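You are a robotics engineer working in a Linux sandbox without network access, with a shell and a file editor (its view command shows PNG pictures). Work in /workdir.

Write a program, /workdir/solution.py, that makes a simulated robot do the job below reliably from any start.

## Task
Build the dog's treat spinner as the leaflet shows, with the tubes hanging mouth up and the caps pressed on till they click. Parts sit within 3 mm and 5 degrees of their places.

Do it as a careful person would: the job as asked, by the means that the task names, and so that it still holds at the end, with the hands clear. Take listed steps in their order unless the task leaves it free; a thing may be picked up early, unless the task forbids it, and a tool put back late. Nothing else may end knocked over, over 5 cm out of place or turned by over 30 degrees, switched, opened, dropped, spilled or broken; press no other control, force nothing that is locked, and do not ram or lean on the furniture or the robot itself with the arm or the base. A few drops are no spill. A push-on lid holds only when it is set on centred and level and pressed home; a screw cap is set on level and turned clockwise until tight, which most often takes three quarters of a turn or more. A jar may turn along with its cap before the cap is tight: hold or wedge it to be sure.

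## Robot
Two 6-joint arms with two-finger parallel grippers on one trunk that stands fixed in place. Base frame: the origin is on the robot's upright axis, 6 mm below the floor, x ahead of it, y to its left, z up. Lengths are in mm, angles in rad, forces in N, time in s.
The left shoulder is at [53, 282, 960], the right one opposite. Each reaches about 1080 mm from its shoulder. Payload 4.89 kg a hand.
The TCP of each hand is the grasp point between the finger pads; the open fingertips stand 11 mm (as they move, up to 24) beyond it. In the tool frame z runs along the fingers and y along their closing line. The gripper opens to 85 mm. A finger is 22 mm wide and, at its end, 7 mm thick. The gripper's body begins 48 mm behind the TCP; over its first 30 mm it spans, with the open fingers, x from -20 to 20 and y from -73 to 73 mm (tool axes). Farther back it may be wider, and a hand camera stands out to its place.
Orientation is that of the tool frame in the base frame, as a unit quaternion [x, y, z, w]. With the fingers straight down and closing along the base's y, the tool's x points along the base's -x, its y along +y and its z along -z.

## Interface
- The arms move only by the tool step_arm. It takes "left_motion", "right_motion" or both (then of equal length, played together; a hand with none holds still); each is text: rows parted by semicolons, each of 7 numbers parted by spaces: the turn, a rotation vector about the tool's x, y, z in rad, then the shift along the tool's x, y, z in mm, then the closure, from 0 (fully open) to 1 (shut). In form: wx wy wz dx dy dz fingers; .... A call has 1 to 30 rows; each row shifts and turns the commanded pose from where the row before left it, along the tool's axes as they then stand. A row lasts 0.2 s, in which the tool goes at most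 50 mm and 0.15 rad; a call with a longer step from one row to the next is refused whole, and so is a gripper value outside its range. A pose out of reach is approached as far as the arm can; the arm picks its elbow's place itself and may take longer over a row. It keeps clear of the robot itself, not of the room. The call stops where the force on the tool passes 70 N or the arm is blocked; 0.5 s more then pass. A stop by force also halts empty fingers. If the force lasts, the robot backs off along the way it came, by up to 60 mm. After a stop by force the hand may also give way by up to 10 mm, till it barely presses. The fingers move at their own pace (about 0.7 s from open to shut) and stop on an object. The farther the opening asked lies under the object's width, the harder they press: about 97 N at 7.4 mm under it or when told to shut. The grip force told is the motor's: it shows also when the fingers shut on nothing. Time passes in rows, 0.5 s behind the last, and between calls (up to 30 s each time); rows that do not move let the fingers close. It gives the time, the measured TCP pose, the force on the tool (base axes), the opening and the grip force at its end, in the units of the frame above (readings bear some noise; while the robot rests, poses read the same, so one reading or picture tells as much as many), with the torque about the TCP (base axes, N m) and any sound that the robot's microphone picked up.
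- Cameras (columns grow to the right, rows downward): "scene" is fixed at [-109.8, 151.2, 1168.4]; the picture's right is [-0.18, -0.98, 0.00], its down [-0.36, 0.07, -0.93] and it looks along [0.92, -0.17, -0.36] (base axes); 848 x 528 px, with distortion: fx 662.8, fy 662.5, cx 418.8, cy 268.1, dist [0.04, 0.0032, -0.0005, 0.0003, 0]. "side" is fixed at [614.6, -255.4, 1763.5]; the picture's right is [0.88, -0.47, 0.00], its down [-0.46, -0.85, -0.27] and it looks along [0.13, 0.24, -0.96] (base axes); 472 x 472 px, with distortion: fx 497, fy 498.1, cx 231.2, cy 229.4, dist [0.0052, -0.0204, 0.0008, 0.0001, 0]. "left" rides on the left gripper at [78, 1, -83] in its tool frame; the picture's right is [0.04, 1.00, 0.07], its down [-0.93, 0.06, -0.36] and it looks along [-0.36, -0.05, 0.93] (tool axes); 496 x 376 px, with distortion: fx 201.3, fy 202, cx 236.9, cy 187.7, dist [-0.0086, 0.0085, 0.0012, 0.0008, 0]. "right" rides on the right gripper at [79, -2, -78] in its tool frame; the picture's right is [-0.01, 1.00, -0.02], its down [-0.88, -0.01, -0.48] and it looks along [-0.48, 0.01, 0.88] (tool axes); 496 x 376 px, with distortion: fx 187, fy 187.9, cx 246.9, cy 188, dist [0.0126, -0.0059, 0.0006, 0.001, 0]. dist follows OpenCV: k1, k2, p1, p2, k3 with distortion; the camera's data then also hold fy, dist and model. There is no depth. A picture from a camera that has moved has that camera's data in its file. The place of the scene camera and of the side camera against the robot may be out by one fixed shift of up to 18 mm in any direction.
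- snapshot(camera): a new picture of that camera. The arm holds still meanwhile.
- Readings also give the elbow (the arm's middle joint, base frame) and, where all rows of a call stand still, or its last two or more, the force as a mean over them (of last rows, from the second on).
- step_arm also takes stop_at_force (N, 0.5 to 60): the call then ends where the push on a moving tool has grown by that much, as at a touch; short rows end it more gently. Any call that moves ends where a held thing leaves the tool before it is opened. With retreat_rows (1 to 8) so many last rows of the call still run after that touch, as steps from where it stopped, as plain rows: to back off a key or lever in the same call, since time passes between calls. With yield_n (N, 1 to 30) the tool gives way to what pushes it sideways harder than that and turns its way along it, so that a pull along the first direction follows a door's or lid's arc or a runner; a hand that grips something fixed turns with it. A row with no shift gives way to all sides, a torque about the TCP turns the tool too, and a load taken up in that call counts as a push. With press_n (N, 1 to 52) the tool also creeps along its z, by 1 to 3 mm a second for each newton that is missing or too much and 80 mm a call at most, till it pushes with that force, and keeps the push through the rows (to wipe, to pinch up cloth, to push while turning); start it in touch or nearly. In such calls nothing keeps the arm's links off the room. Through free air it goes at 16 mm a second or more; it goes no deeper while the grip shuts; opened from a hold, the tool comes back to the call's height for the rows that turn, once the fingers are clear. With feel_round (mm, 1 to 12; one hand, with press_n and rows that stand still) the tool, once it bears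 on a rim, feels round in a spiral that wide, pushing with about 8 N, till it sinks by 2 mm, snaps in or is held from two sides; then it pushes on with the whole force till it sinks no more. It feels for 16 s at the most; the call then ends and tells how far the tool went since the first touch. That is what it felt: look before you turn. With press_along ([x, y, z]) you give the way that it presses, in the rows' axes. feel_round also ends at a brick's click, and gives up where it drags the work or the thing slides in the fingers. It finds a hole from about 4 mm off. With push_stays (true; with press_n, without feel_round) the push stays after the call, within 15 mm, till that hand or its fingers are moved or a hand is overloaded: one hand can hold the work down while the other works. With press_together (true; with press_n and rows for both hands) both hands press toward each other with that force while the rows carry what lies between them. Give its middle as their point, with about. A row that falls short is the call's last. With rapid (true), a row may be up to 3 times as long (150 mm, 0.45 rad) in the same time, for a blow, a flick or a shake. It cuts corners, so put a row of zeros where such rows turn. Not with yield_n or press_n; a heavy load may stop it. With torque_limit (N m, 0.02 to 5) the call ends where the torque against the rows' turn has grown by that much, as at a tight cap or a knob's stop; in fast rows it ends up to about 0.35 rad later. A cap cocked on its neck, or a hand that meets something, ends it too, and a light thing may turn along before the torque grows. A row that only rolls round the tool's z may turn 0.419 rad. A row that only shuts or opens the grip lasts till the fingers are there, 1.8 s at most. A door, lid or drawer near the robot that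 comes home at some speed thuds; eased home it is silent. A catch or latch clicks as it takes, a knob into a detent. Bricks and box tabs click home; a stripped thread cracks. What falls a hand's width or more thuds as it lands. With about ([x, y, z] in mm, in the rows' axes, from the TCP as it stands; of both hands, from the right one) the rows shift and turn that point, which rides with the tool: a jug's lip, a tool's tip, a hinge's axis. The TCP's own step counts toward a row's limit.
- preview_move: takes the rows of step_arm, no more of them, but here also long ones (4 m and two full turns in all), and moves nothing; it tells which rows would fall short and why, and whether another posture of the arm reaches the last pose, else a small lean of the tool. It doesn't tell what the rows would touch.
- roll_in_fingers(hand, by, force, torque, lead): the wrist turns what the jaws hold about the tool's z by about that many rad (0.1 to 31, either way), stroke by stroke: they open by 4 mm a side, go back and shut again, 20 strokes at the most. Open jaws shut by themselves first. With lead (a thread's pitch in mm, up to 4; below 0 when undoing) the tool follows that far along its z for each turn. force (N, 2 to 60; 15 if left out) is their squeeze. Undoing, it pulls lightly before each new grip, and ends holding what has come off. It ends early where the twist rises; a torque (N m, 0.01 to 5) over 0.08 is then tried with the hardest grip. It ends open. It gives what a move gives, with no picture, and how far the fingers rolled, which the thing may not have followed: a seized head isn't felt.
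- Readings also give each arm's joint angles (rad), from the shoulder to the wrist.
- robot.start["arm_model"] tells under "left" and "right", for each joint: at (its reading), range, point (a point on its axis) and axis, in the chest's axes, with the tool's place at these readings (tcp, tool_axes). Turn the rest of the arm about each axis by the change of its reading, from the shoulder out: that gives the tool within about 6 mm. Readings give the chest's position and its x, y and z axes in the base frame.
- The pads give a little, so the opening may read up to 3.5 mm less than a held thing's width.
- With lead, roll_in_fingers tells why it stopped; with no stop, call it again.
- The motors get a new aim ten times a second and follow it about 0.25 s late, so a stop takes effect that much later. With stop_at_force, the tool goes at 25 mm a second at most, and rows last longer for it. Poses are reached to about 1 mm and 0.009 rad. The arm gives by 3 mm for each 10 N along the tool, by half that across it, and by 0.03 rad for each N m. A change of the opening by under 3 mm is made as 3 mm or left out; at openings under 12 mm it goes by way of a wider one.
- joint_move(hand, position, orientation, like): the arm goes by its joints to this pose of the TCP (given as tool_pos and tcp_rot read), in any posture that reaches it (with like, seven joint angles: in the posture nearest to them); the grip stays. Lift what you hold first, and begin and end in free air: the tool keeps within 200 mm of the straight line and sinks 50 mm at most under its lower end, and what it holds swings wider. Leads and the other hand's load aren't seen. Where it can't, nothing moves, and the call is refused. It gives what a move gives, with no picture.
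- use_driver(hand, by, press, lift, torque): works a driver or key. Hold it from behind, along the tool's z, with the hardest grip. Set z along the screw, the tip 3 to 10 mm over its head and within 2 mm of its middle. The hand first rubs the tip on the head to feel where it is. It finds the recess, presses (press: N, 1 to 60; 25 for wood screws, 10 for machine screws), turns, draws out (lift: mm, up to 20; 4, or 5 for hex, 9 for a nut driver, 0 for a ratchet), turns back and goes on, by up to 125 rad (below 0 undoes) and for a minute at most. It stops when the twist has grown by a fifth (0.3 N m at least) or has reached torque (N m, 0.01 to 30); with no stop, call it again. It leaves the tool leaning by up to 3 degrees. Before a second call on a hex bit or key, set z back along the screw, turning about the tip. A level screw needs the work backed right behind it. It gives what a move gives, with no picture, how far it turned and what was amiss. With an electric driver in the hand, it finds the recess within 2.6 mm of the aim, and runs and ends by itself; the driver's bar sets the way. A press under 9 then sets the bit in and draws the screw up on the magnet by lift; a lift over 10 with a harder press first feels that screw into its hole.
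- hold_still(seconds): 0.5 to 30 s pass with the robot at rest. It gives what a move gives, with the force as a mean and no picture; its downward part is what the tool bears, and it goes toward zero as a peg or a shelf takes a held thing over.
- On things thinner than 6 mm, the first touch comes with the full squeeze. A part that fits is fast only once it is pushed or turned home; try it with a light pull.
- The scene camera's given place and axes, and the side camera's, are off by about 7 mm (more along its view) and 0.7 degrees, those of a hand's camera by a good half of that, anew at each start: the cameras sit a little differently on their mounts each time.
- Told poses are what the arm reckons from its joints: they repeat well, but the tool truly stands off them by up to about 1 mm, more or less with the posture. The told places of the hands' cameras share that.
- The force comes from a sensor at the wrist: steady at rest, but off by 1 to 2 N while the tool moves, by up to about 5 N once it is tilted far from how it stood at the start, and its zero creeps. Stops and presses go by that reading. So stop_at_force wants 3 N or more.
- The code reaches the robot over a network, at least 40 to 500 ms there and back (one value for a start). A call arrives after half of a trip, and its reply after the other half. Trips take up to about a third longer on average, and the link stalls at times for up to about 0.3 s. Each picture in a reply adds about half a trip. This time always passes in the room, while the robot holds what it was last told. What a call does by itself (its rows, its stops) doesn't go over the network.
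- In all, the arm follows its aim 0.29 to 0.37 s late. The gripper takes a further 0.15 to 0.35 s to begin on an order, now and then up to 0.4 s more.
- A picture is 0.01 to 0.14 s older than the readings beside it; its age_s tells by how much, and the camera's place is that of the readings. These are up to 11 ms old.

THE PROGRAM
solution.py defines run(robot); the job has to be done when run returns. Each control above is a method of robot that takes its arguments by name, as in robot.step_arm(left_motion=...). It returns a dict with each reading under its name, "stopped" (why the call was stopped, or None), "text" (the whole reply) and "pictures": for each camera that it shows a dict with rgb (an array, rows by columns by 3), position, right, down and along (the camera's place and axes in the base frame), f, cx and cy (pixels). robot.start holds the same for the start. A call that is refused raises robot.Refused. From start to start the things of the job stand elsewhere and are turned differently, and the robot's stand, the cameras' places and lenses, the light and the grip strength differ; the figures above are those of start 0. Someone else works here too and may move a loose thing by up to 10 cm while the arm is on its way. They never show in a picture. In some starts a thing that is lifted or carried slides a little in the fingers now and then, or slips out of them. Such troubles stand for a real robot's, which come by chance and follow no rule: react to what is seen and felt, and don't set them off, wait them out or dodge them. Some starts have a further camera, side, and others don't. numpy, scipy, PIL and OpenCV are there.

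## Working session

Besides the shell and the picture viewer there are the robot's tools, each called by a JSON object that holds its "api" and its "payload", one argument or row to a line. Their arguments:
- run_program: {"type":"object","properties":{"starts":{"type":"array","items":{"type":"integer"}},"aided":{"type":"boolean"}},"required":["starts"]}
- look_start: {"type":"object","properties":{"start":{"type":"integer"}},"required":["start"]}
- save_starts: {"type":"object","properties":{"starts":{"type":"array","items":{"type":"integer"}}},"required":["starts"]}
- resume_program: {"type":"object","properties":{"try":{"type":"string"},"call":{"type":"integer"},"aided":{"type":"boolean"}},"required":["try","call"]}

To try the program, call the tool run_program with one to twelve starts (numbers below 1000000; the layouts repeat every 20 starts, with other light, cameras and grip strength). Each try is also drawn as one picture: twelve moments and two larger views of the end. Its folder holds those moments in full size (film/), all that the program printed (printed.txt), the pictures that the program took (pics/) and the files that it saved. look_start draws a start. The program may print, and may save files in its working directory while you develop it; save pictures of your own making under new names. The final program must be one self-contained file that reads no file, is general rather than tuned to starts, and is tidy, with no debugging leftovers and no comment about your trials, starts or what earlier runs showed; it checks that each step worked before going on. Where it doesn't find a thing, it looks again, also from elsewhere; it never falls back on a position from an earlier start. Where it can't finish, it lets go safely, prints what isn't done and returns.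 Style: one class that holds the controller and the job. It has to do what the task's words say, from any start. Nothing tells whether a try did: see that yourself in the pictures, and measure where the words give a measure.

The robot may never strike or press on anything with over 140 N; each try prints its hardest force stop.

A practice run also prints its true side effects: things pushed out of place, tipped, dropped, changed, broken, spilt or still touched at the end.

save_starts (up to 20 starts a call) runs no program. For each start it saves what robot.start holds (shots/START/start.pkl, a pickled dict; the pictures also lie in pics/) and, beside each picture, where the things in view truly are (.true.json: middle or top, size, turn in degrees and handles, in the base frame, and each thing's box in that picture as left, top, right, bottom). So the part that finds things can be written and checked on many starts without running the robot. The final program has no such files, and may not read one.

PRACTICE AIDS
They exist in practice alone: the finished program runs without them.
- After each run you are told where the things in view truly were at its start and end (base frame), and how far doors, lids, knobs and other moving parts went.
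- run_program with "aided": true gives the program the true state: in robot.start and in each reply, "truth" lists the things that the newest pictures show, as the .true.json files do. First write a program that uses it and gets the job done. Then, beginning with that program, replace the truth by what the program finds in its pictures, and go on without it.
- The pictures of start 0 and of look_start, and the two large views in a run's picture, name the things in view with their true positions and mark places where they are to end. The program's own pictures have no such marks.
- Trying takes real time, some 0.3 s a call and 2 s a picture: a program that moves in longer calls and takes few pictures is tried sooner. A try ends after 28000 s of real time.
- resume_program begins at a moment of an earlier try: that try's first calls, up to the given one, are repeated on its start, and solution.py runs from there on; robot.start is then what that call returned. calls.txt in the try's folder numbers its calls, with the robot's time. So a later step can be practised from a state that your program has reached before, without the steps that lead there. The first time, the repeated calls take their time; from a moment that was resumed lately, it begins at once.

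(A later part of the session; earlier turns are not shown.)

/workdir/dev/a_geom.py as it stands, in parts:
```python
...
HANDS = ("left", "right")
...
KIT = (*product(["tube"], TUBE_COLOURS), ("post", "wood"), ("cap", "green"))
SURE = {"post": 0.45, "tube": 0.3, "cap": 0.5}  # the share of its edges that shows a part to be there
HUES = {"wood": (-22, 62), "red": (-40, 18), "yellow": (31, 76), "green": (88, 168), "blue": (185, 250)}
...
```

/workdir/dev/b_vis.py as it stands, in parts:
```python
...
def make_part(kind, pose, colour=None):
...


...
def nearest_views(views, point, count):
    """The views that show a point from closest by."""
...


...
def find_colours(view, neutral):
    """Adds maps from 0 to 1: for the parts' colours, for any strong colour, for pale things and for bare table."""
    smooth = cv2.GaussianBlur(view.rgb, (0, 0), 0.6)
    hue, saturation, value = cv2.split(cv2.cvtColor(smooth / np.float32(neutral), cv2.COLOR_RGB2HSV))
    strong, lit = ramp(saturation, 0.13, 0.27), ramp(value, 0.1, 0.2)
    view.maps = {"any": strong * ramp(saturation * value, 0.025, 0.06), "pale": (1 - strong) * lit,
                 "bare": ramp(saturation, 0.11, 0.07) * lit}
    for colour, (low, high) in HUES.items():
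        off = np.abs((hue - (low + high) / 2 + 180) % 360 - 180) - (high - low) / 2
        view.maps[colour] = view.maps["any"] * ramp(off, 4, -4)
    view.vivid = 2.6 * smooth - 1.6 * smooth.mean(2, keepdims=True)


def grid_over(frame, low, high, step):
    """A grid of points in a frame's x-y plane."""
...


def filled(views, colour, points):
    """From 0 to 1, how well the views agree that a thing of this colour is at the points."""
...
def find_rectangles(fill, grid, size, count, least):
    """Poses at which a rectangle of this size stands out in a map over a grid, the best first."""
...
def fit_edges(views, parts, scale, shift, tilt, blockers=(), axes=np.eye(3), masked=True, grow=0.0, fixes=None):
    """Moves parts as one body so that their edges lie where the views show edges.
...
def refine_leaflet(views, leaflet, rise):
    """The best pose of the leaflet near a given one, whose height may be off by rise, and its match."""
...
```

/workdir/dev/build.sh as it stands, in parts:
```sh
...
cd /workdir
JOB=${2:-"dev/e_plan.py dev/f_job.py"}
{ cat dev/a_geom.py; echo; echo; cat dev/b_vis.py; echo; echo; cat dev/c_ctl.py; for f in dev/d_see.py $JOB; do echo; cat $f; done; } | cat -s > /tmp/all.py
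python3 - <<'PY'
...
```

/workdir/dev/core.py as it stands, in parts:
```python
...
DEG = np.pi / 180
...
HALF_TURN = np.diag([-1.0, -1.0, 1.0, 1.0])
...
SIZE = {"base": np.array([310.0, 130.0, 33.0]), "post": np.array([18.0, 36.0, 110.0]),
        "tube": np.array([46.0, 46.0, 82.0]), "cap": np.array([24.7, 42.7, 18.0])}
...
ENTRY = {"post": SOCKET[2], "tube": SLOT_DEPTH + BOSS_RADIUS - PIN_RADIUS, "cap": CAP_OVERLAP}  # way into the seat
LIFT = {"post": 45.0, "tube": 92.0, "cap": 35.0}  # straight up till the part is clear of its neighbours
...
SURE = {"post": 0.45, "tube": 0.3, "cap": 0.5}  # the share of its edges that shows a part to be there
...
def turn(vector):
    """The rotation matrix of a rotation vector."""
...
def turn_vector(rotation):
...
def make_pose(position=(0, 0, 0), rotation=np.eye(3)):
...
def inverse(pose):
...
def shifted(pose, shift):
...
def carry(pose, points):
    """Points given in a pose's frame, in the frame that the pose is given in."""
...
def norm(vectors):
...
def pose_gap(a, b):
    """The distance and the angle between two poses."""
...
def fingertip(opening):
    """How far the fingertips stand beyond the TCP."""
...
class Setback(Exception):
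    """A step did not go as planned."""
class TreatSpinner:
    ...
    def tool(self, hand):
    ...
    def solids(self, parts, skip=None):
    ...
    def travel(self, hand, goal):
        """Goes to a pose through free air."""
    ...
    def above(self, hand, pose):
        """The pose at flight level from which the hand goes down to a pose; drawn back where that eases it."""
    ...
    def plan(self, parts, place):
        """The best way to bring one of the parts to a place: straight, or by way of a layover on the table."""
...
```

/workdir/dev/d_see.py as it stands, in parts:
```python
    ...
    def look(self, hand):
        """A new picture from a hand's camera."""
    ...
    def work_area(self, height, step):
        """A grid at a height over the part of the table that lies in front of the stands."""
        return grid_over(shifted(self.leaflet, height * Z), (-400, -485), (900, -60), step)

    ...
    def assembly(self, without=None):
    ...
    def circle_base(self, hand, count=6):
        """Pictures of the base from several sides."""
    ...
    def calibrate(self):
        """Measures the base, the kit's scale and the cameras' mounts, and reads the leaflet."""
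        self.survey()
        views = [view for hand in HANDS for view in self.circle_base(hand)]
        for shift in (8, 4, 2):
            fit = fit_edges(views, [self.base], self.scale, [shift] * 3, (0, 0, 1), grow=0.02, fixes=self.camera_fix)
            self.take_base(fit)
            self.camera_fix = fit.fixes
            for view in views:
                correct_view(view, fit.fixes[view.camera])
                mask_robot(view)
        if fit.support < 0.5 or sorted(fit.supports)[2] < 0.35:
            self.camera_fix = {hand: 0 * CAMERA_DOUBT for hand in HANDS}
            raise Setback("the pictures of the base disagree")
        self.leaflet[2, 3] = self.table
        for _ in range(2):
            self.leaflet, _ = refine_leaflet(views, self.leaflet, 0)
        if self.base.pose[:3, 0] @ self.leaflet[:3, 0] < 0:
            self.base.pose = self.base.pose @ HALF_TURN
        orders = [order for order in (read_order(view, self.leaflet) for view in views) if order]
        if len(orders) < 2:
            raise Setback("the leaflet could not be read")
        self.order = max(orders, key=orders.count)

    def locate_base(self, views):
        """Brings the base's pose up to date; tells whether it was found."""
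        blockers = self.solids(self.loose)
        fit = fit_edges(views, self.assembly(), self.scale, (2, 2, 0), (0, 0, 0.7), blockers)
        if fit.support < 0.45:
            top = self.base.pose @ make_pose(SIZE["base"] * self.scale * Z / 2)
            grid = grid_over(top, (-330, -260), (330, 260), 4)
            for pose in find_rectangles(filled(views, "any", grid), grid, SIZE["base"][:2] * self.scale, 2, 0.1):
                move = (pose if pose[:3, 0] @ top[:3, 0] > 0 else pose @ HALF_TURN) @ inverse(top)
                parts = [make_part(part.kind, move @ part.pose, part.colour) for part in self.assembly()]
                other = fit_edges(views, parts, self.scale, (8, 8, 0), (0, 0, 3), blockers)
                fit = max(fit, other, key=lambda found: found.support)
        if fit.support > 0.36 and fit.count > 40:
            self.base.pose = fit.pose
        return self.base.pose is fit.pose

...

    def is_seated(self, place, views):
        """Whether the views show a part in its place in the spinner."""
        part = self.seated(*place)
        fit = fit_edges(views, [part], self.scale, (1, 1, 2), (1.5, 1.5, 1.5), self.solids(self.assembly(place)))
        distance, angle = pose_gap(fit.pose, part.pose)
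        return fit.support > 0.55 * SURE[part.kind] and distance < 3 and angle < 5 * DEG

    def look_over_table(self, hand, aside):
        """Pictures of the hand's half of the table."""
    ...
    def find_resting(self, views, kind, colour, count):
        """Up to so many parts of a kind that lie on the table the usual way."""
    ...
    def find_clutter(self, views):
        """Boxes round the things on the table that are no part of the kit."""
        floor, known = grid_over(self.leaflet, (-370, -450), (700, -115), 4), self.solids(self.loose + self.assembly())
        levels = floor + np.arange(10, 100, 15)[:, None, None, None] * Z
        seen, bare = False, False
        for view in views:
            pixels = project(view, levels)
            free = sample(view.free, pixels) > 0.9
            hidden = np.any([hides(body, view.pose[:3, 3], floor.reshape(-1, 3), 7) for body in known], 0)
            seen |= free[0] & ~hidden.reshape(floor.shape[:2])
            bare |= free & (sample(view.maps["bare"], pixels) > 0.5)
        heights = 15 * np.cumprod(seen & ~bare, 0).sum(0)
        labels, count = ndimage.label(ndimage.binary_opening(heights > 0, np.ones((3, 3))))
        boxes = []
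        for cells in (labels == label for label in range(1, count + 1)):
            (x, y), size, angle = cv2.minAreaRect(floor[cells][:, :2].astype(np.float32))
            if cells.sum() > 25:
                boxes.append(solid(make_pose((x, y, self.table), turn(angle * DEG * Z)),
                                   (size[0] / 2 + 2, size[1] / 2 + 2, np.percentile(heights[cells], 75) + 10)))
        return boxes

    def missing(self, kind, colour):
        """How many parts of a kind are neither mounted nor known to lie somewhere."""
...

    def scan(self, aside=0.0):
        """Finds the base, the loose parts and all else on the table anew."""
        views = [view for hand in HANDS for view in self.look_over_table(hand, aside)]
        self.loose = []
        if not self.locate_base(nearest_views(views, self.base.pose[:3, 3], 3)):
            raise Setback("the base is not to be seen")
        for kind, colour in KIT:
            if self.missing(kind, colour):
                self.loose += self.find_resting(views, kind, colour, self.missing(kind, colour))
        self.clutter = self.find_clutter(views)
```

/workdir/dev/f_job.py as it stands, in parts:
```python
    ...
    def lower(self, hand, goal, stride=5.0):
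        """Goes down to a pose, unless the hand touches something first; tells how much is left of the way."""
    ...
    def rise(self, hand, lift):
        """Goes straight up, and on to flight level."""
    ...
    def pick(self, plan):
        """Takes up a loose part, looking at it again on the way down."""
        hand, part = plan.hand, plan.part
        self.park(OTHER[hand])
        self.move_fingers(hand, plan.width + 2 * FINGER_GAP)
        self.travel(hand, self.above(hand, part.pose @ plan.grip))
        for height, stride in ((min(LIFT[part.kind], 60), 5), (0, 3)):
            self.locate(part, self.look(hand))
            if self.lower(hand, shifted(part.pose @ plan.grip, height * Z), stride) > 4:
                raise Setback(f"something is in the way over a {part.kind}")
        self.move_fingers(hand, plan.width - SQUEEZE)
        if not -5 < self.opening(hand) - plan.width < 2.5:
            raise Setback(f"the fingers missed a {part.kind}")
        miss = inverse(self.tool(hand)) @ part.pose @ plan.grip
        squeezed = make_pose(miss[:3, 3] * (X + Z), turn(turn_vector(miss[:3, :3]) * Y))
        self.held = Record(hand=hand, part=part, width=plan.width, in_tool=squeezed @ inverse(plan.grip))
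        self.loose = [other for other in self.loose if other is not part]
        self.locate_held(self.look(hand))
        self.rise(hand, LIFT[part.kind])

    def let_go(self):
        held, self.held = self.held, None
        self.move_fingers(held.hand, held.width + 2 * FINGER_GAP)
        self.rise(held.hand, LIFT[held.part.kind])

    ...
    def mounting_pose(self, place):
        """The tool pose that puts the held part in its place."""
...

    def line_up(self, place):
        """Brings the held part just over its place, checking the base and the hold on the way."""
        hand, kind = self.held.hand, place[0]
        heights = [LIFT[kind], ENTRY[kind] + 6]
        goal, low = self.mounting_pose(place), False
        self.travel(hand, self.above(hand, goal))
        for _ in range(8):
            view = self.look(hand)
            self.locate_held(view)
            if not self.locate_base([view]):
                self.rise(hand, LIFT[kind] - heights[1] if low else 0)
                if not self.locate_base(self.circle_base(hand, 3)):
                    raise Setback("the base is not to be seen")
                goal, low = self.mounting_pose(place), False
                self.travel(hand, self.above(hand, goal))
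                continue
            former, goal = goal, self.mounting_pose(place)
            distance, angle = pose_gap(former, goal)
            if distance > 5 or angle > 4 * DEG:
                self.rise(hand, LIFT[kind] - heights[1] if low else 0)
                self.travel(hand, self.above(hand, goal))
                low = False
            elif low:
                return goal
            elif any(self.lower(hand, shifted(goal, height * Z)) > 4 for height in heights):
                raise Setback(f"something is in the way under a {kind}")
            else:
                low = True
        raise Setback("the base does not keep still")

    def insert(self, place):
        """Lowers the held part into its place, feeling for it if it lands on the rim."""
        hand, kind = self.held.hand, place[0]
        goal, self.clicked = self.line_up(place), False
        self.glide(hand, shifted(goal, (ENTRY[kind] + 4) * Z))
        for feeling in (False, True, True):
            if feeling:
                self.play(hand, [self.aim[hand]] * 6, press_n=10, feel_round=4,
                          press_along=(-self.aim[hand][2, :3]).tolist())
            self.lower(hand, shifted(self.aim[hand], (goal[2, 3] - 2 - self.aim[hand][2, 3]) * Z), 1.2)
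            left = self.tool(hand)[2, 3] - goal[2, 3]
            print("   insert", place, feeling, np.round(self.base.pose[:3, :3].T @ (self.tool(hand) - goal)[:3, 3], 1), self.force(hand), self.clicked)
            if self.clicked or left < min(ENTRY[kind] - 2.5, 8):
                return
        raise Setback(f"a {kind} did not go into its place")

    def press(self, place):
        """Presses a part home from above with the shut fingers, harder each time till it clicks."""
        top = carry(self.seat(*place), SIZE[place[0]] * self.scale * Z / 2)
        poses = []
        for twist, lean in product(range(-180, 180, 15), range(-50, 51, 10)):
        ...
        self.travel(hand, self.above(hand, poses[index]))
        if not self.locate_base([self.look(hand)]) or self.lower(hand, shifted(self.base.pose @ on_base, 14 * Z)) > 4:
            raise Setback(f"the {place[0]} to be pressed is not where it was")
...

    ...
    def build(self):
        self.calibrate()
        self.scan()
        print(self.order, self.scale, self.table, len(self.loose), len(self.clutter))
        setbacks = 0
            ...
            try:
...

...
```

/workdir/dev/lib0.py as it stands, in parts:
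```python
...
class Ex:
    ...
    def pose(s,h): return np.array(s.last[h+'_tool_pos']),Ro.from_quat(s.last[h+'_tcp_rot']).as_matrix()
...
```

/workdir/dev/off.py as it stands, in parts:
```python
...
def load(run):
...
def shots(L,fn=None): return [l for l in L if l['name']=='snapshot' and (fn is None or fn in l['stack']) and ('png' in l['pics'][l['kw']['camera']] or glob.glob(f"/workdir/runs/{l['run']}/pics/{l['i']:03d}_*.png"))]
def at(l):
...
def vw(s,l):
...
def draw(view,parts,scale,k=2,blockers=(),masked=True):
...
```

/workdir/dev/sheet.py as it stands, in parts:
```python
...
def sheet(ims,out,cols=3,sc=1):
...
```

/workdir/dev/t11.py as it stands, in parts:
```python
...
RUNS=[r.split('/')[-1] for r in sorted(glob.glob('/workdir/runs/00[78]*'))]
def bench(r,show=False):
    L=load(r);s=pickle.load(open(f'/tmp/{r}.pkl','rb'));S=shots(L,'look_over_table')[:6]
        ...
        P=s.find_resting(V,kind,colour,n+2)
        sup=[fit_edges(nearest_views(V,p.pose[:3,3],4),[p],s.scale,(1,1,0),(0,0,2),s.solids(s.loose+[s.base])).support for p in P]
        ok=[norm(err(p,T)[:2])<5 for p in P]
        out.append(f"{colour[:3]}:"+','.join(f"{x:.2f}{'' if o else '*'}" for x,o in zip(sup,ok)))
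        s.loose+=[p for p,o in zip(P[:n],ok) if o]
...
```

```bash
cd /workdir/dev && sed -i 's/ramp(saturation, 0.13, 0.27)/ramp(saturation, 0.10, 0.23)/' b_vis.py && python3 - <<'EOF'
s=open('t11.py').read()
s=s.replace("        sup=[fit_edges(nearest_views(V,p.pose[:3,3],4),[p],s.scale,(1,1,0),(0,0,2),s.solids(s.loose+[s.base])).support for p in P]\n","        sup=[FITS[id(p.pose)].support for p in P];cn=[FITS[id(p.pose)].count for p in P]\n")
s=s.replace("def bench","FITS={};_fe=core.fit_edges\ndef fe(*a,**k):\n    f=_fe(*a,**k);FITS[id(f.pose)]=f;return f\ncore.fit_edges=fe\ndef bench")
s=s.replace("""{'' if o else '*'}" for x,o in zip(sup,ok)""","""{'' if o else '*%d'%c}" for x,o,c in zip(sup,ok,cn)""")
open('t11.py','w').write(s)
EOF
./build.sh none; export OMP_NUM_THREADS=1; python3 t11.py
```

```text
1320 dev/core.py
start1 red:0.62,0.13*132,0.13*126 yel:0.64,0.19*213,0.13*332 blu:0.62,0.22*254,0.08*229 woo:0.85,0.82,0.82,0.75,0.39*75,0.27*169 gre:0.87,0.84,0.82,0.78,0.46*118,0.16*125 11 [0.75 0.74 0.4  1.25]
start10 red:0.60,0.19*192,0.16*120 yel:0.56,0.12*109,0.12*158 blu:0.66,0.16*60,0.08*249 woo:0.83,0.73,0.73,0.62,0.28*109,0.26*106 gre:0.85,0.84,0.82,0.78,0.41*145,0.35*139 11 [1.07 0.6  1.04 1.37]
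start12 red:0.21*280,0.20*293,0.19*157 yel:0.67,0.07*82,0.06*284 blu:0.64,0.06*351,0.04*362 woo:0.83,0.82,0.80,0.71,0.36*37,0.35*78 gre:0.84,0.83,0.78,0.71,0.42*139,0.27*124 10 [0.83 0.69 1.37 0.92]
start14 red:0.62,0.09*245,0.06*309 yel:0.59,0.17*257,0.15*292 blu:0.68,0.06*342 woo:0.81,0.80,0.79,0.78,0.36*79,0.29*25 gre:0.86,0.83,0.83,0.81,0.47*139,0.38*139 11 [0.95 1.07 0.14 0.62]
start3 red:0.47,0.30*61,0.19*121 yel:0.57,0.15*147,0.11*120 blu:0.56,0.08*330 woo:0.86,0.85,0.83,0.81,0.33*4,0.27*97 gre:0.86,0.79,0.78,0.77,0.30*122,0.25*107 11 [0.9  0.87 0.48 1.28]
start7 red:0.56,0.18*91,0.10*105 yel:0.58,0.10*125,0.09*310 blu:0.63,0.07*203,0.04*300 woo:0.79,0.77,0.65,0.64,0.28*50,0.27*161 gre:0.82,0.81,0.78,0.77,0.42*108,0.22*96 11 [1.55 2.27 0.41 0.66]
start6 red:0.57,0.16*342,0.15*384 yel:0.58,0.19*115,0.10*243 blu:0.56,0.07*395 woo:0.77,0.71,0.61,0.50,0.44*164,0.31*230 gre:0.81,0.80,0.77,0.77,0.39*112,0.17*165 11 [1.52 1.58 0.76 1.74]
```

```bash
cd /workdir/dev && python3 - <<'EOF'
s=open('d_see.py').read()
s=s.replace("(-400, -485), (900, -60), step)","(-400, -485), (700, -60), step)")
s=s.replace("""        views = [view for hand in HANDS for view in self.circle_base(hand)]
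""","""        close, wide = [], []
        for hand in HANDS:
            close += self.circle_base(hand)
            wide += self.look_over_table(hand, 0)
        views = close + wide
""")
s=s.replace("sorted(fit.supports)[2] < 0.35","sorted(fit.supports[:len(close)])[1] < 0.35")
s=s.replace("refine_leaflet(views, self.leaflet, 0)","refine_leaflet(close, self.leaflet, 0)")
s=s.replace("""        self.order = max(orders, key=orders.count)
""","""        self.order = max(orders, key=orders.count)
        self.take_stock(wide)
""")
s=s.replace("""            if cells.sum() > 25:""","""            if cells.sum() > 25 and max(size) < 140 and not cells[:, 0].any():""")
a=s.index("    def scan(")
s=s[:a]+'''    def take_stock(self, views):
        """Finds the loose parts and all else on the table."""
        self.loose = []
        for kind, colour in KIT:
            if self.missing(kind, colour):
                self.loose += self.find_resting(views, kind, colour, self.missing(kind, colour))
        self.clutter = self.find_clutter(views)

    def scan(self, aside=0.0):
        """Finds the base and all that is on the table anew."""
        views = [view for hand in HANDS for view in self.look_over_table(hand, aside)]
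        self.loose = []
        if not self.locate_base(nearest_views(views, self.base.pose[:3, 3], 3)):
            raise Setback("the base is not to be seen")
        self.take_stock(views)
'''
open('d_see.py','w').write(s)
s=open('f_job.py').read()
s=s.replace("        self.calibrate()\n        self.scan()\n","        self.calibrate()\n")
open('f_job.py','w').write(s)
EOF
sed -i 's/SURE = {"post": 0.45, "tube": 0.3, "cap": 0.5}/SURE = {"post": 0.43, "tube": 0.33, "cap": 0.55}/' a_geom.py; ./build.sh dev
```

```text
1329 dev/core.py
```

{"api": "run_program", "payload": {
  "starts": [6],
  "aided": true
}}

```text
start 6: the program crashed; ended at 255 s after 130 calls; force stops 0; side effects: ts post0 is still touched; picture: runs/009_start6/film.png
truly, at the start (base frame, mm): spinner base middle [755.0, -5.0, 747.0], turned -89.0 degrees; forked post middle [573.0, 180.0, 739.0], turned 30.0 degrees; forked post middle [579.0, 301.0, 739.0], turned -3.0 degrees; forked post middle [790.0, 211.0, 739.0], turned 6.0 degrees; forked post middle [744.0, 328.0, 739.0], turned 9.0 degrees; treat tube middle [620.0, -223.0, 771.0], turned -131.0 degrees; treat tube middle [587.0, -386.0, 771.0], turned -18.0 degrees; treat tube middle [699.0, -255.0, 771.0], turned -118.0 degrees; keeper cap middle [540.0, -31.0, 739.0], turned 43.0 degrees; keeper cap middle [593.0, -84.0, 739.0], turned 156.0 degrees; keeper cap middle [545.0, -251.0, 739.0], turned -154.0 degrees; keeper cap middle [576.0, -161.0, 739.0], turned -64.0 degrees; ear wipes box middle [754.0, -398.0, 768.0], turned -142.0 degrees; paw balm tin middle [637.0, -517.0, 745.0], turned -68.0 degrees; leaflet middle [953.0, -340.0, 863.0], turned 89.0 degrees; kitten pate tin middle [726.0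, -591.0, 747.0], turned -66.0 degrees
truly, at the end (base frame, mm): spinner base middle [755.0, -5.0, 747.0], turned -89.0 degrees; forked post middle [582.0, 83.0, 759.0], turned -1.0 degrees; forked post middle [579.0, 301.0, 739.0], turned -3.0 degrees; forked post middle [790.0, 211.0, 739.0], turned 6.0 degrees; forked post middle [744.0, 328.0, 739.0], turned 9.0 degrees; treat tube middle [620.0, -223.0, 771.0], turned -131.0 degrees; treat tube middle [587.0, -386.0, 771.0], turned -18.0 degrees; treat tube middle [699.0, -255.0, 771.0], turned -118.0 degrees; keeper cap middle [540.0, -31.0, 739.0], turned 43.0 degrees; keeper cap middle [593.0, -84.0, 739.0], turned 156.0 degrees; keeper cap middle [545.0, -251.0, 739.0], turned -154.0 degrees; keeper cap middle [576.0, -161.0, 739.0], turned -64.0 degrees; leaflet middle [959.0, 85.0, 863.0], turned -91.0 degrees; puppy chews box middle [550.0, -599.0, 747.0], turned -84.0 degrees; paw balm tin middle [637.0, -517.0, 745.0], turned -68.0 degrees
('blue', 'yellow', 'red') 0.9905593533432036 730.963126926386 11 6
('post', 3) left 1.6 False 64.8
   held [-1.6  1.   1.8] [0.  1.5 0. ] 0.68
   held [-0.1  1.   0.8] [-0.  -0.3 -0. ] 0.67
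   held [0.4 0.8 1.7] [-0.  -2.2 -0. ] 0.71
   held [3.7 0.7 4.3] [-0.  -5.4 -0. ] 0.7
   held [3.7 0.7 4.3] [ 0.  -5.4 -0. ] 0.69
   held [-3.2  0.4  5. ] [ 0.  -4.1 -0. ] 0.38
   held [-3.7  0.5  5.9] [-0.  1.  0.] 0.13
   held [-2.9  1.   4.4] [0.  1.3 0. ] 0.1
   held [-0.   1.8  1.1] [ 0.  -1.7 -0. ] 0.11
SETBACK the base does not keep still 242.1
   held [-1.7 -0.6  0.4] [-0.  -0.7 -0. ] 0.11
cpu 19 calls 131
Traceback (most recent call last):
  File "solution.py", line 1317, in build
    self.mount(next(place for place in self.places() if place not in self.fitted))
    ~~~~~~~~~~^^^^^^^^^^^^^^^^^^^^^^^^^^^^^^^^^^^^^^^^^^^^^^^^^^^^^^^^^^^^^^^^^^^^
  File "solution.py", line 1289, in mount
    self.insert(place)
    ~~~~~~~~~~~^^^^^^^
  File "solution.py", line 1232, in insert
    goal, self.clicked = self.line_up(place), False
                         ~~~~~~~~~~~~^^^^^^^
  File "solution.py", line 1227, in line_up
    raise Setback("the base does not keep still")
<run_path>.Setback: the base does not keep still

During handling of the above exception, another exception occurred:

Traceback (most recent call last):
  File "solution.py", line 1353, in run
    try: _run(r)
         ~~~~^^^
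  File "solution.py", line 1329, in run
    TreatSpinner(robot).build()
    ~~~~~~~~~~~~~~~~~~~~~~~~~^^
  File "solution.py", line 1321, in build
    self.recover()
    ~~~~~~~~~~~~^^
  File "solution.py", line 1307, in recover
    self.lay_down(poses[costs.argmin()])
    ~~~~~~~~~~~~~^^^^^^^^^^^^^^^^^^^^^^^
  File "solution.py", line 1185, in lay_down
    raise Setback(f"something is in the way under a {part.kind}")
<run_path>.Setback: something is in the way under a post
```

```bash
cd /workdir/dev && cat >> off.py <<'EOF'
def dump(L,a=0,b=None):
    for l in L[a:b]:
        r=l['reply'];st='<'.join(x for x in l['stack'] if x not in('play','glide','build','mount','look','<genexpr>','<listcomp>'))
        if l['name']=='step_arm':
            h='left' if 'left_motion' in l['kw'] else 'right';o={k:v for k,v in l['kw'].items() if 'motion' not in k and k!='press_along'}
            print(l['i'],round(r['t']),st,h[0],np.array(r[h+'_tool_pos']),'F',np.array(r[h+'_contact_force']),'w',r[h+'_grip_width'],round(r[h+'_grip_force']),*o.values(),(r['stopped'] or '')[:45],r.get('heard') or '')
        else: print(l['i'],l['name'],st)
def held_sheet(ls,cols=3,k=1,crop=None):
    ims=[]
    for l in ls:
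        s=at(l);v=vw(s,l);P=s.assembly()
        if s.held: P=[make_part(s.held.part.kind,v.tool@s.held.in_tool,s.held.part.colour)]+P
        else: P=P+s.loose
        im=draw(v,P,s.scale,k,masked=False);cv2.putText(im,str(l['i']),(5,15),0,.5,(0,0,255),1);ims.append(im)
    sheet(ims,'/tmp/s.png',cols,1)
EOF
python3 -c "
from off import *
L=load('009_start6');dump(L,48);held_sheet(shots(L,'pick')+[l for l in shots(L,'line_up') if 'circle_base' not in l['stack']][:6])"
```

```text
48 snapshot pick
49 93 lower<pick l [604.  198.5 758.8] F [-1.   1.3 -0.4] w 47.3 0 5.0  
50 95 move_fingers<pick l [604.  198.5 758.8] F [-1.2  1.4 -0.6] w 35.5 92  
51 snapshot pick
52 98 rise<pick l [604.1 198.2 903.6] F [-1.3  1.2 -1.3] w 35.5 92  
53 104 travel<line_up<insert l [ 758.  -104.7  965.8] F [-1.1  0.7 -1.2] w 35.5 92  
54 snapshot line_up<insert
55 105 rise<line_up<insert l [ 758.4 -104.4 1000.6] F [-1.   0.5 -1.8] w 35.5 93  
56 110 travel<travel_to_best<face<circle_base<line_up<insert l [708.5  -4.7 963.9] F [ 1.1 -0.9 -0.3] w 35.5 93  
57 snapshot circle_base<line_up<insert
58 112 travel<travel_to_best<face<circle_base<line_up<insert l [773.6 132.  958. ] F [-0.5  0.4 -0.9] w 35.5 93  
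59 snapshot circle_base<line_up<insert
60 114 travel<travel_to_best<face<circle_base<line_up<insert l [782.8  -4.7 951.9] F [ 0.1  0.2 -0.2] w 35.5 93  
61 snapshot circle_base<line_up<insert
62 119 travel<line_up<insert l [ 757.6 -103.5  965.7] F [-0.9  0.8 -1.7] w 35.5 93  
63 snapshot line_up<insert
64 121 rise<line_up<insert l [ 757.1 -104.1 1001.4] F [-1.   0.6 -1.9] w 35.5 93  
65 126 travel<travel_to_best<face<circle_base<line_up<insert l [709.   -4.7 962.5] F [ 0.9 -1.  -0.2] w 35.5 93  
66 snapshot circle_base<line_up<insert
67 128 travel<travel_to_best<face<circle_base<line_up<insert l [773.7 130.5 957.5] F [-0.4  0.3 -1.2] w 35.5 93  
68 snapshot circle_base<line_up<insert
69 131 travel<travel_to_best<face<circle_base<line_up<insert l [783.9  -3.6 951.4] F [ 0.2 -0.1 -0.8] w 35.5 93  
70 snapshot circle_base<line_up<insert
71 137 travel<line_up<insert l [ 758.5 -104.1  966.1] F [-1.3  0.7 -1.6] w 35.5 93  
72 snapshot line_up<insert
73 138 rise<line_up<insert l [ 758.4 -104.2 1001.4] F [-1.3  0.9 -2. ] w 35.5 93  
74 143 travel<travel_to_best<face<circle_base<line_up<insert l [709.3  -3.9 962.5] F [ 1.5 -0.9 -0.6] w 35.5 92  
75 snapshot circle_base<line_up<insert
76 146 travel<travel_to_best<face<circle_base<line_up<insert l [773.  131.7 957.7] F [-0.5  0.8 -1.6] w 35.5 93  
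77 snapshot circle_base<line_up<insert
78 148 travel<travel_to_best<face<circle_base<line_up<insert l [782.8  -3.2 952.5] F [ 0.2  0.  -0.9] w 35.5 93  
79 snapshot circle_base<line_up<insert
80 154 travel<line_up<insert l [ 757.8 -104.   967.2] F [-1.5  0.8 -2. ] w 35.5 92  
81 snapshot line_up<insert
82 156 rise<line_up<insert l [ 758.1 -104.2 1002.3] F [-1.3  0.6 -1.9] w 35.5 93  
83 160 travel<travel_to_best<face<circle_base<line_up<insert l [708.9  -3.7 963. ] F [ 0.8 -1.1 -0.3] w 35.5 92  
84 snapshot circle_base<line_up<insert
85 163 travel<travel_to_best<face<circle_base<line_up<insert l [772.1 131.  957.9] F [-0.5  0.8 -1.3] w 35.5 92  
86 snapshot circle_base<line_up<insert
87 166 travel<travel_to_best<face<circle_base<line_up<insert l [783.3  -3.5 951.3] F [ 0.3 -0.1 -0.7] w 35.5 92  
88 snapshot circle_base<line_up<insert
89 172 travel<line_up<insert l [ 757.6 -104.3  966.2] F [-0.9  0.8 -1.4] w 35.5 93  
90 snapshot line_up<insert
91 173 rise<line_up<insert l [ 757.7 -104.2 1001.2] F [-0.9  1.4 -2.1] w 35.5 92  
92 178 travel<travel_to_best<face<circle_base<line_up<insert l [709.1  -3.7 963.3] F [ 1.  -0.3 -0.4] w 35.5 92  
93 snapshot circle_base<line_up<insert
94 181 travel<travel_to_best<face<circle_base<line_up<insert l [772.9 130.8 958.3] F [-0.2  0.4 -1.4] w 35.5 93  
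95 snapshot circle_base<line_up<insert
96 184 travel<travel_to_best<face<circle_base<line_up<insert l [782.9  -3.7 951.5] F [ 0.4  0.  -0.6] w 35.5 92  
97 snapshot circle_base<line_up<insert
98 189 travel<line_up<insert l [ 757.7 -104.1  966.6] F [-1.1  1.2 -1.4] w 35.5 92  
99 snapshot line_up<insert
100 191 rise<line_up<insert l [ 757.5 -104.4 1001.7] F [-1.3  1.  -1.6] w 35.5 92  
101 195 travel<travel_to_best<face<circle_base<line_up<insert l [708.9  -3.9 963.8] F [ 1.2 -1.  -0.8] w 35.5 93  
102 snapshot circle_base<line_up<insert
103 198 travel<travel_to_best<face<circle_base<line_up<insert l [773.  131.8 957.5] F [-0.1  0.7 -1.5] w 35.5 93  
104 snapshot circle_base<line_up<insert
105 200 travel<travel_to_best<face<circle_base<line_up<insert l [782.9  -4.5 951.6] F [ 0.5  0.6 -0.8] w 35.5 93  
106 snapshot circle_base<line_up<insert
107 206 travel<line_up<insert l [ 758.8 -104.4  967.6] F [-0.7  0.9 -1.6] w 35.5 93  
108 snapshot line_up<insert
109 208 rise<line_up<insert l [ 758.7 -104.3 1001.6] F [-0.8  0.6 -1.9] w 35.5 92  
110 213 travel<travel_to_best<face<circle_base<line_up<insert l [708.5  -4.6 962.7] F [ 1.  -0.8 -0.8] w 35.5 93  
111 snapshot circle_base<line_up<insert
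112 216 travel<travel_to_best<face<circle_base<line_up<insert l [772.8 130.9 956.8] F [-0.2  0.8 -1.3] w 35.5 93  
113 snapshot circle_base<line_up<insert
114 217 travel<travel_to_best<face<circle_base<line_up<insert l [782.7  -4.8 951.7] F [-0.2  0.1 -0.7] w 35.5 93  
115 snapshot circle_base<line_up<insert
116 224 travel<line_up<insert l [ 756.9 -103.5  966.8] F [-0.9  1.1 -1.8] w 35.5 93  
117 snapshot line_up<insert
118 226 rise<line_up<insert l [ 757.2 -103.5 1002. ] F [-1.1  1.  -1.9] w 35.5 93  
119 230 travel<travel_to_best<face<circle_base<line_up<insert l [709.1  -4.4 963.2] F [ 0.4 -1.3 -0.7] w 35.5 92  
120 snapshot circle_base<line_up<insert
121 233 travel<travel_to_best<face<circle_base<line_up<insert l [773.1 131.5 957.6] F [-0.5  0.5 -1.1] w 35.5 93  
122 snapshot circle_base<line_up<insert
123 236 travel<travel_to_best<face<circle_base<line_up<insert l [783.5  -3.6 951.4] F [ 0.3 -0.1 -1.1] w 35.5 92  
124 snapshot circle_base<line_up<insert
125 242 travel<line_up<insert l [ 757.8 -104.1  967.6] F [-1.3  0.5 -1.5] w 35.5 93  
126 244 rise<recover l [ 757.8 -104.2 1011.9] F [-1.5  0.8 -1.7] w 35.5 93  
127 245 rise<recover r [ 399.1 -469.1 1115.5] F [ 0.2 -0.3 -0.5] w 85.2 0  
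128 250 travel<lay_down<recover l [627.9  82.7 904.3] F [-1.3  1.4 -1.8] w 35.5 93  
129 snapshot lay_down<recover
130 255 lower<lay_down<recover l [629.2  82.7 798.4] F [-1.6  1.6 -1.5] w 35.5 92 5.0 stopped in row 24 (left hand): the force on t 
```

View /tmp/s.png

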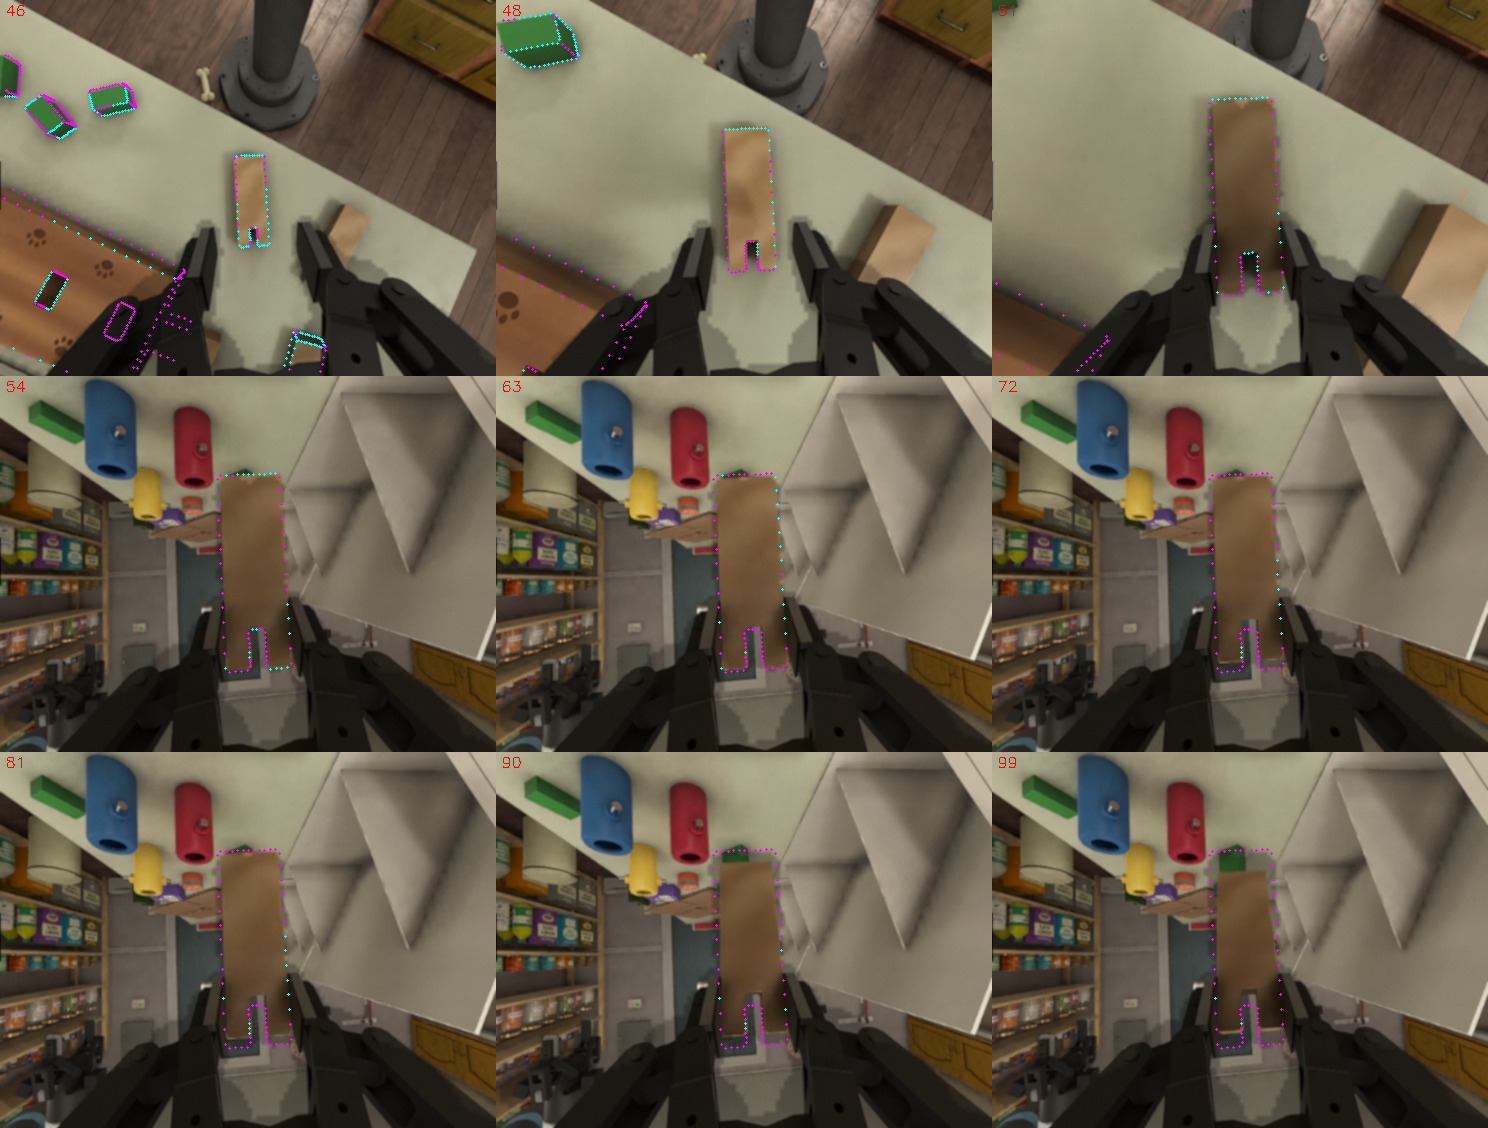

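```bash
cd /workdir/dev && python3 - <<'EOF'
s=open('d_see.py').read()
a=s.index("    def locate_base(");b=s.index("    def is_seated")
s=s[:a]+'''    def track_base(self, views):
        """Brings the base's pose up to date if it has hardly moved; tells whether that is so."""
        fit = fit_edges(views, self.assembly(), self.scale, (2, 2, 0), (0, 0, 0.5), self.solids(self.loose))
        print("   base", np.round((inverse(self.base.pose) @ fit.pose)[:2, 3], 1), round(pose_gap(fit.pose, self.base.pose)[1] / DEG, 1), round(fit.support, 2), round(fit.count))  # DEBUG
        if fit.support > 0.45 and fit.count > 25:
            self.base.pose = fit.pose
        return self.base.pose is fit.pose

    def locate_base(self, views):
        """Finds the base again, with all that is mounted on it, wherever it was pushed."""
        top = self.base.pose @ make_pose(SIZE["base"] * self.scale * Z / 2)
        grid, fits = grid_over(top, (-330, -260), (330, 260), 4), []
        for pose in [top] + find_rectangles(filled(views, "any", grid), grid, SIZE["base"][:2] * self.scale, 2, 0.1):
            move = (pose if pose[:3, 0] @ top[:3, 0] > 0 else pose @ HALF_TURN) @ inverse(top)
            parts = [make_part(part.kind, move @ part.pose, part.colour) for part in self.assembly()]
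            fits.append(fit_edges(views, parts, self.scale, (8, 8, 0), (0, 0, 3), self.solids(self.loose)))
        fit = max(fits, key=lambda found: found.support)
        print("   BASE", np.round((inverse(self.base.pose) @ fit.pose)[:2, 3], 1), round(pose_gap(fit.pose, self.base.pose)[1] / DEG, 1), round(fit.support, 2), round(fit.count))  # DEBUG
        if fit.support < 0.36:
            raise Setback("the base is not to be seen")
        self.base.pose = fit.pose

    def locate(self, part, view, masked=True):
        """Brings a loose part's pose up to date."""
        blockers = self.solids(self.loose + self.assembly(), part)
        fit = fit_edges([view], [part], self.scale, (2, 2, 0), (0, 0, 2.5), blockers, masked=masked)
        print("   locate", np.round((fit.pose - part.pose)[:2, 3], 1), round(pose_gap(fit.pose, part.pose)[1] / DEG, 1), round(fit.support, 2))  # DEBUG
        if fit.support < 0.7 * SURE[part.kind] or pose_gap(fit.pose, part.pose)[0] > 6:
            raise Setback(f"a {part.kind} is no longer where it was")
        part.pose = fit.pose

    def fit_held(self, view, in_tool, doubt):
        """Fits the held part, starting from a pose in the tool frame; it can slide and pivot between the pads."""
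        part = make_part(self.held.part.kind, view.tool @ in_tool, self.held.part.colour)
        roll = 1.0 if part.kind == "tube" else 0.3
        fit = fit_edges([view], [part], self.scale, (doubt, 0.5, doubt), (roll, doubt, roll), axes=view.tool[:3, :3],
                        masked=False)
        return Record(in_tool=inverse(view.tool) @ fit.pose, support=fit.support)

    def locate_held(self, view):
        """Brings the held part's pose in the fingers up to date, if it looks different than before."""
        held = self.held
        seen = self.fit_held(view, held.seen.in_tool, 1.5)
        if seen.support < 0.85 * held.seen.support:
            pads = make_pose((fingertip(held.width) - 7) * Z)
            seen = max((self.fit_held(view, pads @ make_pose(0, turn(angle * DEG * Y)) @ inverse(pads) @ held.seen.in_tool, 4)
                        for angle in range(-60, 61, 5)), key=lambda fit: fit.support)
            seen = self.fit_held(view, seen.in_tool, 3)
        slide = seen.in_tool @ inverse(held.seen.in_tool)
        ends = carry(held.in_tool, np.outer((-0.5, 0.5), SIZE[held.part.kind] * Z))
        print("   held", np.round(carry(slide, ends) - ends, 1).tolist(), np.round(turn_vector(slide[:3, :3]) / DEG, 1), round(seen.support, 2), round(held.seen.support, 2))  # DEBUG
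        if norm(carry(slide, ends) - ends).max() > 1.8 and seen.support > 0.25:
            held.in_tool, held.seen = slide @ held.in_tool, seen

'''+s[b:]
s=s.replace('''        if not self.locate_base(nearest_views(views, self.base.pose[:3, 3], 3)):
            raise Setback("the base is not to be seen")
''','''        self.locate_base(nearest_views(views, self.base.pose[:3, 3], 3))
''')
open('d_see.py','w').write(s)
s=open('f_job.py').read()
a=s.index("        miss = inverse(self.tool(hand)) @ part.pose @ plan.grip");b=s.index("    def let_go")
s=s[:a]+'''        view = self.look(hand)
        miss = inverse(view.tool) @ part.pose @ plan.grip
        centred = make_pose(miss[:3, 3] * (X + Z), turn(turn_vector(miss[:3, :3]) * Y))
        part.pose = view.tool @ centred @ inverse(plan.grip)
        self.locate(part, view, masked=False)
        self.loose = [other for other in self.loose if other is not part]
        self.held = Record(hand=hand, part=part, width=plan.width, in_tool=inverse(view.tool) @ part.pose)
        self.held.seen = self.fit_held(view, self.held.in_tool, 1.5)
        self.rise(hand, LIFT[part.kind])

'''+s[b:]
a=s.index("    def line_up");b=s.index("    def insert")
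s=s[:a]+'''    def line_up(self, place):
        """Brings the held part just over its place, checking the base and the hold on the way."""
        hand, kind, confirmed = self.held.hand, place[0], False
        for _ in range(5):
            self.travel(hand, self.above(hand, self.mounting_pose(place)))
            self.locate_held(self.look(hand))
            goal = self.mounting_pose(place)
            self.travel(hand, self.above(hand, goal))
            free = all(self.lower(hand, shifted(goal, height * Z)) < 4 for height in (LIFT[kind], ENTRY[kind] + 7))
            view = self.look(hand)
            self.locate_held(view)
            in_place = free and (self.track_base([view]) or confirmed)
            distance, angle = pose_gap(goal, self.mounting_pose(place))
            if in_place and distance < 6 and angle < 5 * DEG:
                return self.mounting_pose(place)
            self.rise(hand, LIFT[kind] - ENTRY[kind])
            if not in_place:
                former = self.base.pose
                self.locate_base(self.circle_base(hand, 3))
                confirmed = pose_gap(former, self.base.pose)[0] < 3
        raise Setback(f"the way to the place of a {kind} is not free")

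'''+s[b:]
s=s.replace("if not self.locate_base([self.look(hand)]) or","if not self.track_base([self.look(hand)]) or")
open('f_job.py','w').write(s)
EOF
./build.sh dev; python3 -c "
from off import *
L=load('009_start6');S=[l for l in shots(L,'line_up') if 'circle_base' not in l['stack']]
s=at(L[52]);s.held.seen=s.fit_held(vw(s,L[51]),s.held.in_tool,1.5)
for l in S+[L[129]]:
    t=time.time();s.locate_held(vw(s,l));print(time.time()-t)
"
```

```text
1345 dev/core.py
   held [[-0.2, -0.1, 0.6], [1.0, 0.2, -1.3]] [ 0.  -1.1 -0.2] 0.7 0.76
0.03744029998779297
   held [[-1.7, -0.5, 3.5], [1.0, 0.2, -1.0]] [ 0.3 -2.8 -0.3] 0.71 0.76
0.03539276123046875
   held [[-0.4, -0.2, 6.4], [3.1, -0.1, 1.2]] [ 0.1 -3.3 -0.1] 0.69 0.71
0.032091617584228516
   held [[-0.2, 0.0, 0.7], [1.1, -0.0, -1.0]] [ 0.  -1.1  0. ] 0.69 0.69
0.03324174880981445
   held [[-7.5, 0.0, 9.8], [0.9, -0.0, -0.4]] [ 0.2 -6.9  0.1] 0.69 0.69
0.21225976943969727
   held [[-8.4, 0.1, 11.5], [1.3, -0.2, 2.2]] [-0.  -7.   0.1] 0.7 0.69
0.21784639358520508
   held [[-6.1, -0.2, 9.7], [7.0, 0.0, 0.2]] [ 0.2 -8.5 -0. ] 0.73 0.7
0.030880451202392578
   held [[-0.0, -0.0, 0.2], [-0.2, 0.0, 0.2]] [0.1 0.1 0. ] 0.75 0.73
0.03188180923461914
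   held [[9.2, 0.2, -1.0], [0.9, -0.1, 4.6]] [-0.2  5.2 -0. ] 0.76 0.73
0.20979595184326172
```

{"api": "run_program", "payload": {
  "starts": [6],
  "aided": true
}}

```text
start 6: the program ran to its end; ended at 488 s after 247 calls; force stops 0; side effects: none; picture: runs/010_start6/film.png
truly, at the start (base frame, mm): spinner base middle [755.0, -5.0, 747.0], turned -89.0 degrees; forked post middle [573.0, 180.0, 739.0], turned 30.0 degrees; forked post middle [579.0, 301.0, 739.0], turned -3.0 degrees; forked post middle [790.0, 211.0, 739.0], turned 6.0 degrees; forked post middle [744.0, 328.0, 739.0], turned 9.0 degrees; treat tube middle [620.0, -223.0, 771.0], turned -131.0 degrees; treat tube middle [587.0, -386.0, 771.0], turned -18.0 degrees; treat tube middle [699.0, -255.0, 771.0], turned -118.0 degrees; keeper cap middle [540.0, -31.0, 739.0], turned 43.0 degrees; keeper cap middle [593.0, -84.0, 739.0], turned 156.0 degrees; keeper cap middle [545.0, -251.0, 739.0], turned -154.0 degrees; keeper cap middle [576.0, -161.0, 739.0], turned -64.0 degrees; ear wipes box middle [754.0, -398.0, 768.0], turned -142.0 degrees; paw balm tin middle [637.0, -517.0, 745.0], turned -68.0 degrees; leaflet middle [953.0, -340.0, 863.0], turned 89.0 degrees; kitten pate tin middle [726.0, -591.0, 747.0], turned -66.0 degrees
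truly, at the end (base frame, mm): spinner base middle [755.0, -5.0, 747.0], turned -89.0 degrees; forked post middle [759.0, -124.0, 798.0], turned -88.0 degrees; forked post middle [634.0, 115.0, 739.0], turned 86.0 degrees; forked post middle [755.0, 35.0, 798.0], turned -89.0 degrees; forked post middle [757.0, -44.0, 798.0], turned -89.0 degrees; treat tube middle [620.0, -223.0, 771.0], turned -131.0 degrees; treat tube middle [587.0, -386.0, 771.0], turned -18.0 degrees; treat tube middle [699.0, -255.0, 771.0], turned -118.0 degrees; keeper cap middle [540.0, -31.0, 739.0], turned 43.0 degrees; keeper cap middle [593.0, -84.0, 739.0], turned 156.0 degrees; keeper cap middle [545.0, -251.0, 739.0], turned -154.0 degrees; keeper cap middle [576.0, -161.0, 739.0], turned -64.0 degrees; puppy chews box middle [550.0, -599.0, 747.0], turned -84.0 degrees; paw balm tin middle [637.0, -517.0, 745.0], turned -68.0 degrees
('blue', 'yellow', 'red') 0.9909526612863645 730.7687682512055 11 6
('post', 3) left 1.6 False 64.3
   locate [ 0.4 -0.6] 0.2 0.82
   locate [0.1 0. ] 0.0 0.82
   locate [-0.7  0.2] 0.1 0.69
SETBACK a post slipped out of the fingers 95.6
   BASE [0.2 0.3] 0.0 0.74 726
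('post', 3) left 1.4 False 120.9
   locate [ 0.2 -0.1] 0.1 0.87
   locate [ 0.4 -0.1] 0.2 0.87
   locate [-0.3  0.9] 0.5 0.77
SETBACK a post slipped out of the fingers 149.4
   BASE [0.  0.2] 0.0 0.73 722
('post', 3) left 1.4 False 173.8
   locate [ 0.6 -0.5] 0.1 0.87
   locate [0.  0.2] 0.0 0.88
   locate [-0.5  0.2] 0.5 0.78
   held [[-0.0, -0.1, -0.3], [-0.0, 0.0, -0.2]] [ 0.1 -0.  -0.1] 0.74 0.82
   held [[0.2, -0.2, -0.2], [0.1, 0.1, 0.1]] [ 0.1  0.1 -0.2] 0.61 0.82
   base [ 0.8 -0.5] 0.1 0.76 42
   insert ('post', 3) False [0.  0.1 0.8] [-0.6  0.8 -1. ] False
   seated True
('post', 2) left 2.5 True 225.0
   locate [ 0.3 -1.9] 1.3 0.83
   locate [ 0.  -0.3] 0.1 0.83
   locate [-0.5  0.6] 0.0 0.73
   held [[0.2, -0.4, 5.0], [0.3, 0.2, -1.1]] [ 0.1 -3.2 -0.3] 0.76 0.74
('post', 2) left 1.4 False 260.8
   locate [0.9 0.5] 0.6 0.86
   locate [-0.2 -0.5] 0.1 0.86
   locate [0.2 0.4] 0.3 0.8
   held [[-4.4, 0.2, 10.2], [1.2, -0.1, 4.0]] [-0.1 -4.4  0.1] 0.63 0.83
   held [[0.3, 0.1, -0.3], [0.2, 0.1, -0.1]] [ 0.   0.1 -0. ] 0.57 0.63
   base [-0.5  0.4] 0.0 0.68 50
   insert ('post', 2) False [ 0.4  0.2 -0.3] [-1.4 -0.1 -0.1] False
   seated True
('post', 1) left 2.6 True 300.5
   locate [-0.3 -0.6] 0.3 0.79
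   locate [ 0.2 -0.1] 0.0 0.75
   locate [-0.3  0.2] 0.5 0.71
   held [[0.1, -0.2, -0.2], [-0.0, 0.0, -0.1]] [-0.   0.  -0.1] 0.7 0.79
('post', 1) left 1.4 False 335.5
   locate [-0.8  0. ] 0.5 0.85
   locate [ 0.3 -0.2] 0.1 0.85
   locate [-0.3  0.2] 0.4 0.79
   held [[-0.0, -0.1, 0.6], [0.2, 0.0, 0.3]] [ 0.  -0.3 -0.1] 0.59 0.82
   held [[0.2, 0.2, 0.4], [0.0, -0.1, 0.5]] [-0.1  0.1  0.1] 0.58 0.82
   base [ 0. -0.] 0.0 0.7 59
   insert ('post', 1) False [0.3 0.2 0.5] [-1.3  0.6 -0.3] False
   seated True
('post', 0) left 3.1 True 374.2
   locate [0. 0.] 0.0 0.0
SETBACK a post is no longer where it was 384.3
   BASE [-0.5 -0. ] 0.0 0.64 856
('post', 0) left 1.4 False 409.4
   locate [ 0.7 -1.7] 2.0 0.88
   locate [ 0.2 -0.4] 0.1 0.89
   locate [-0.1  0.5] 0.4 0.8
SETBACK a post slipped out of the fingers 443.6
   BASE [-0.  -0.3] 0.0 0.68 872
[np.True_, np.True_, np.True_]
cpu 58 calls 248
```

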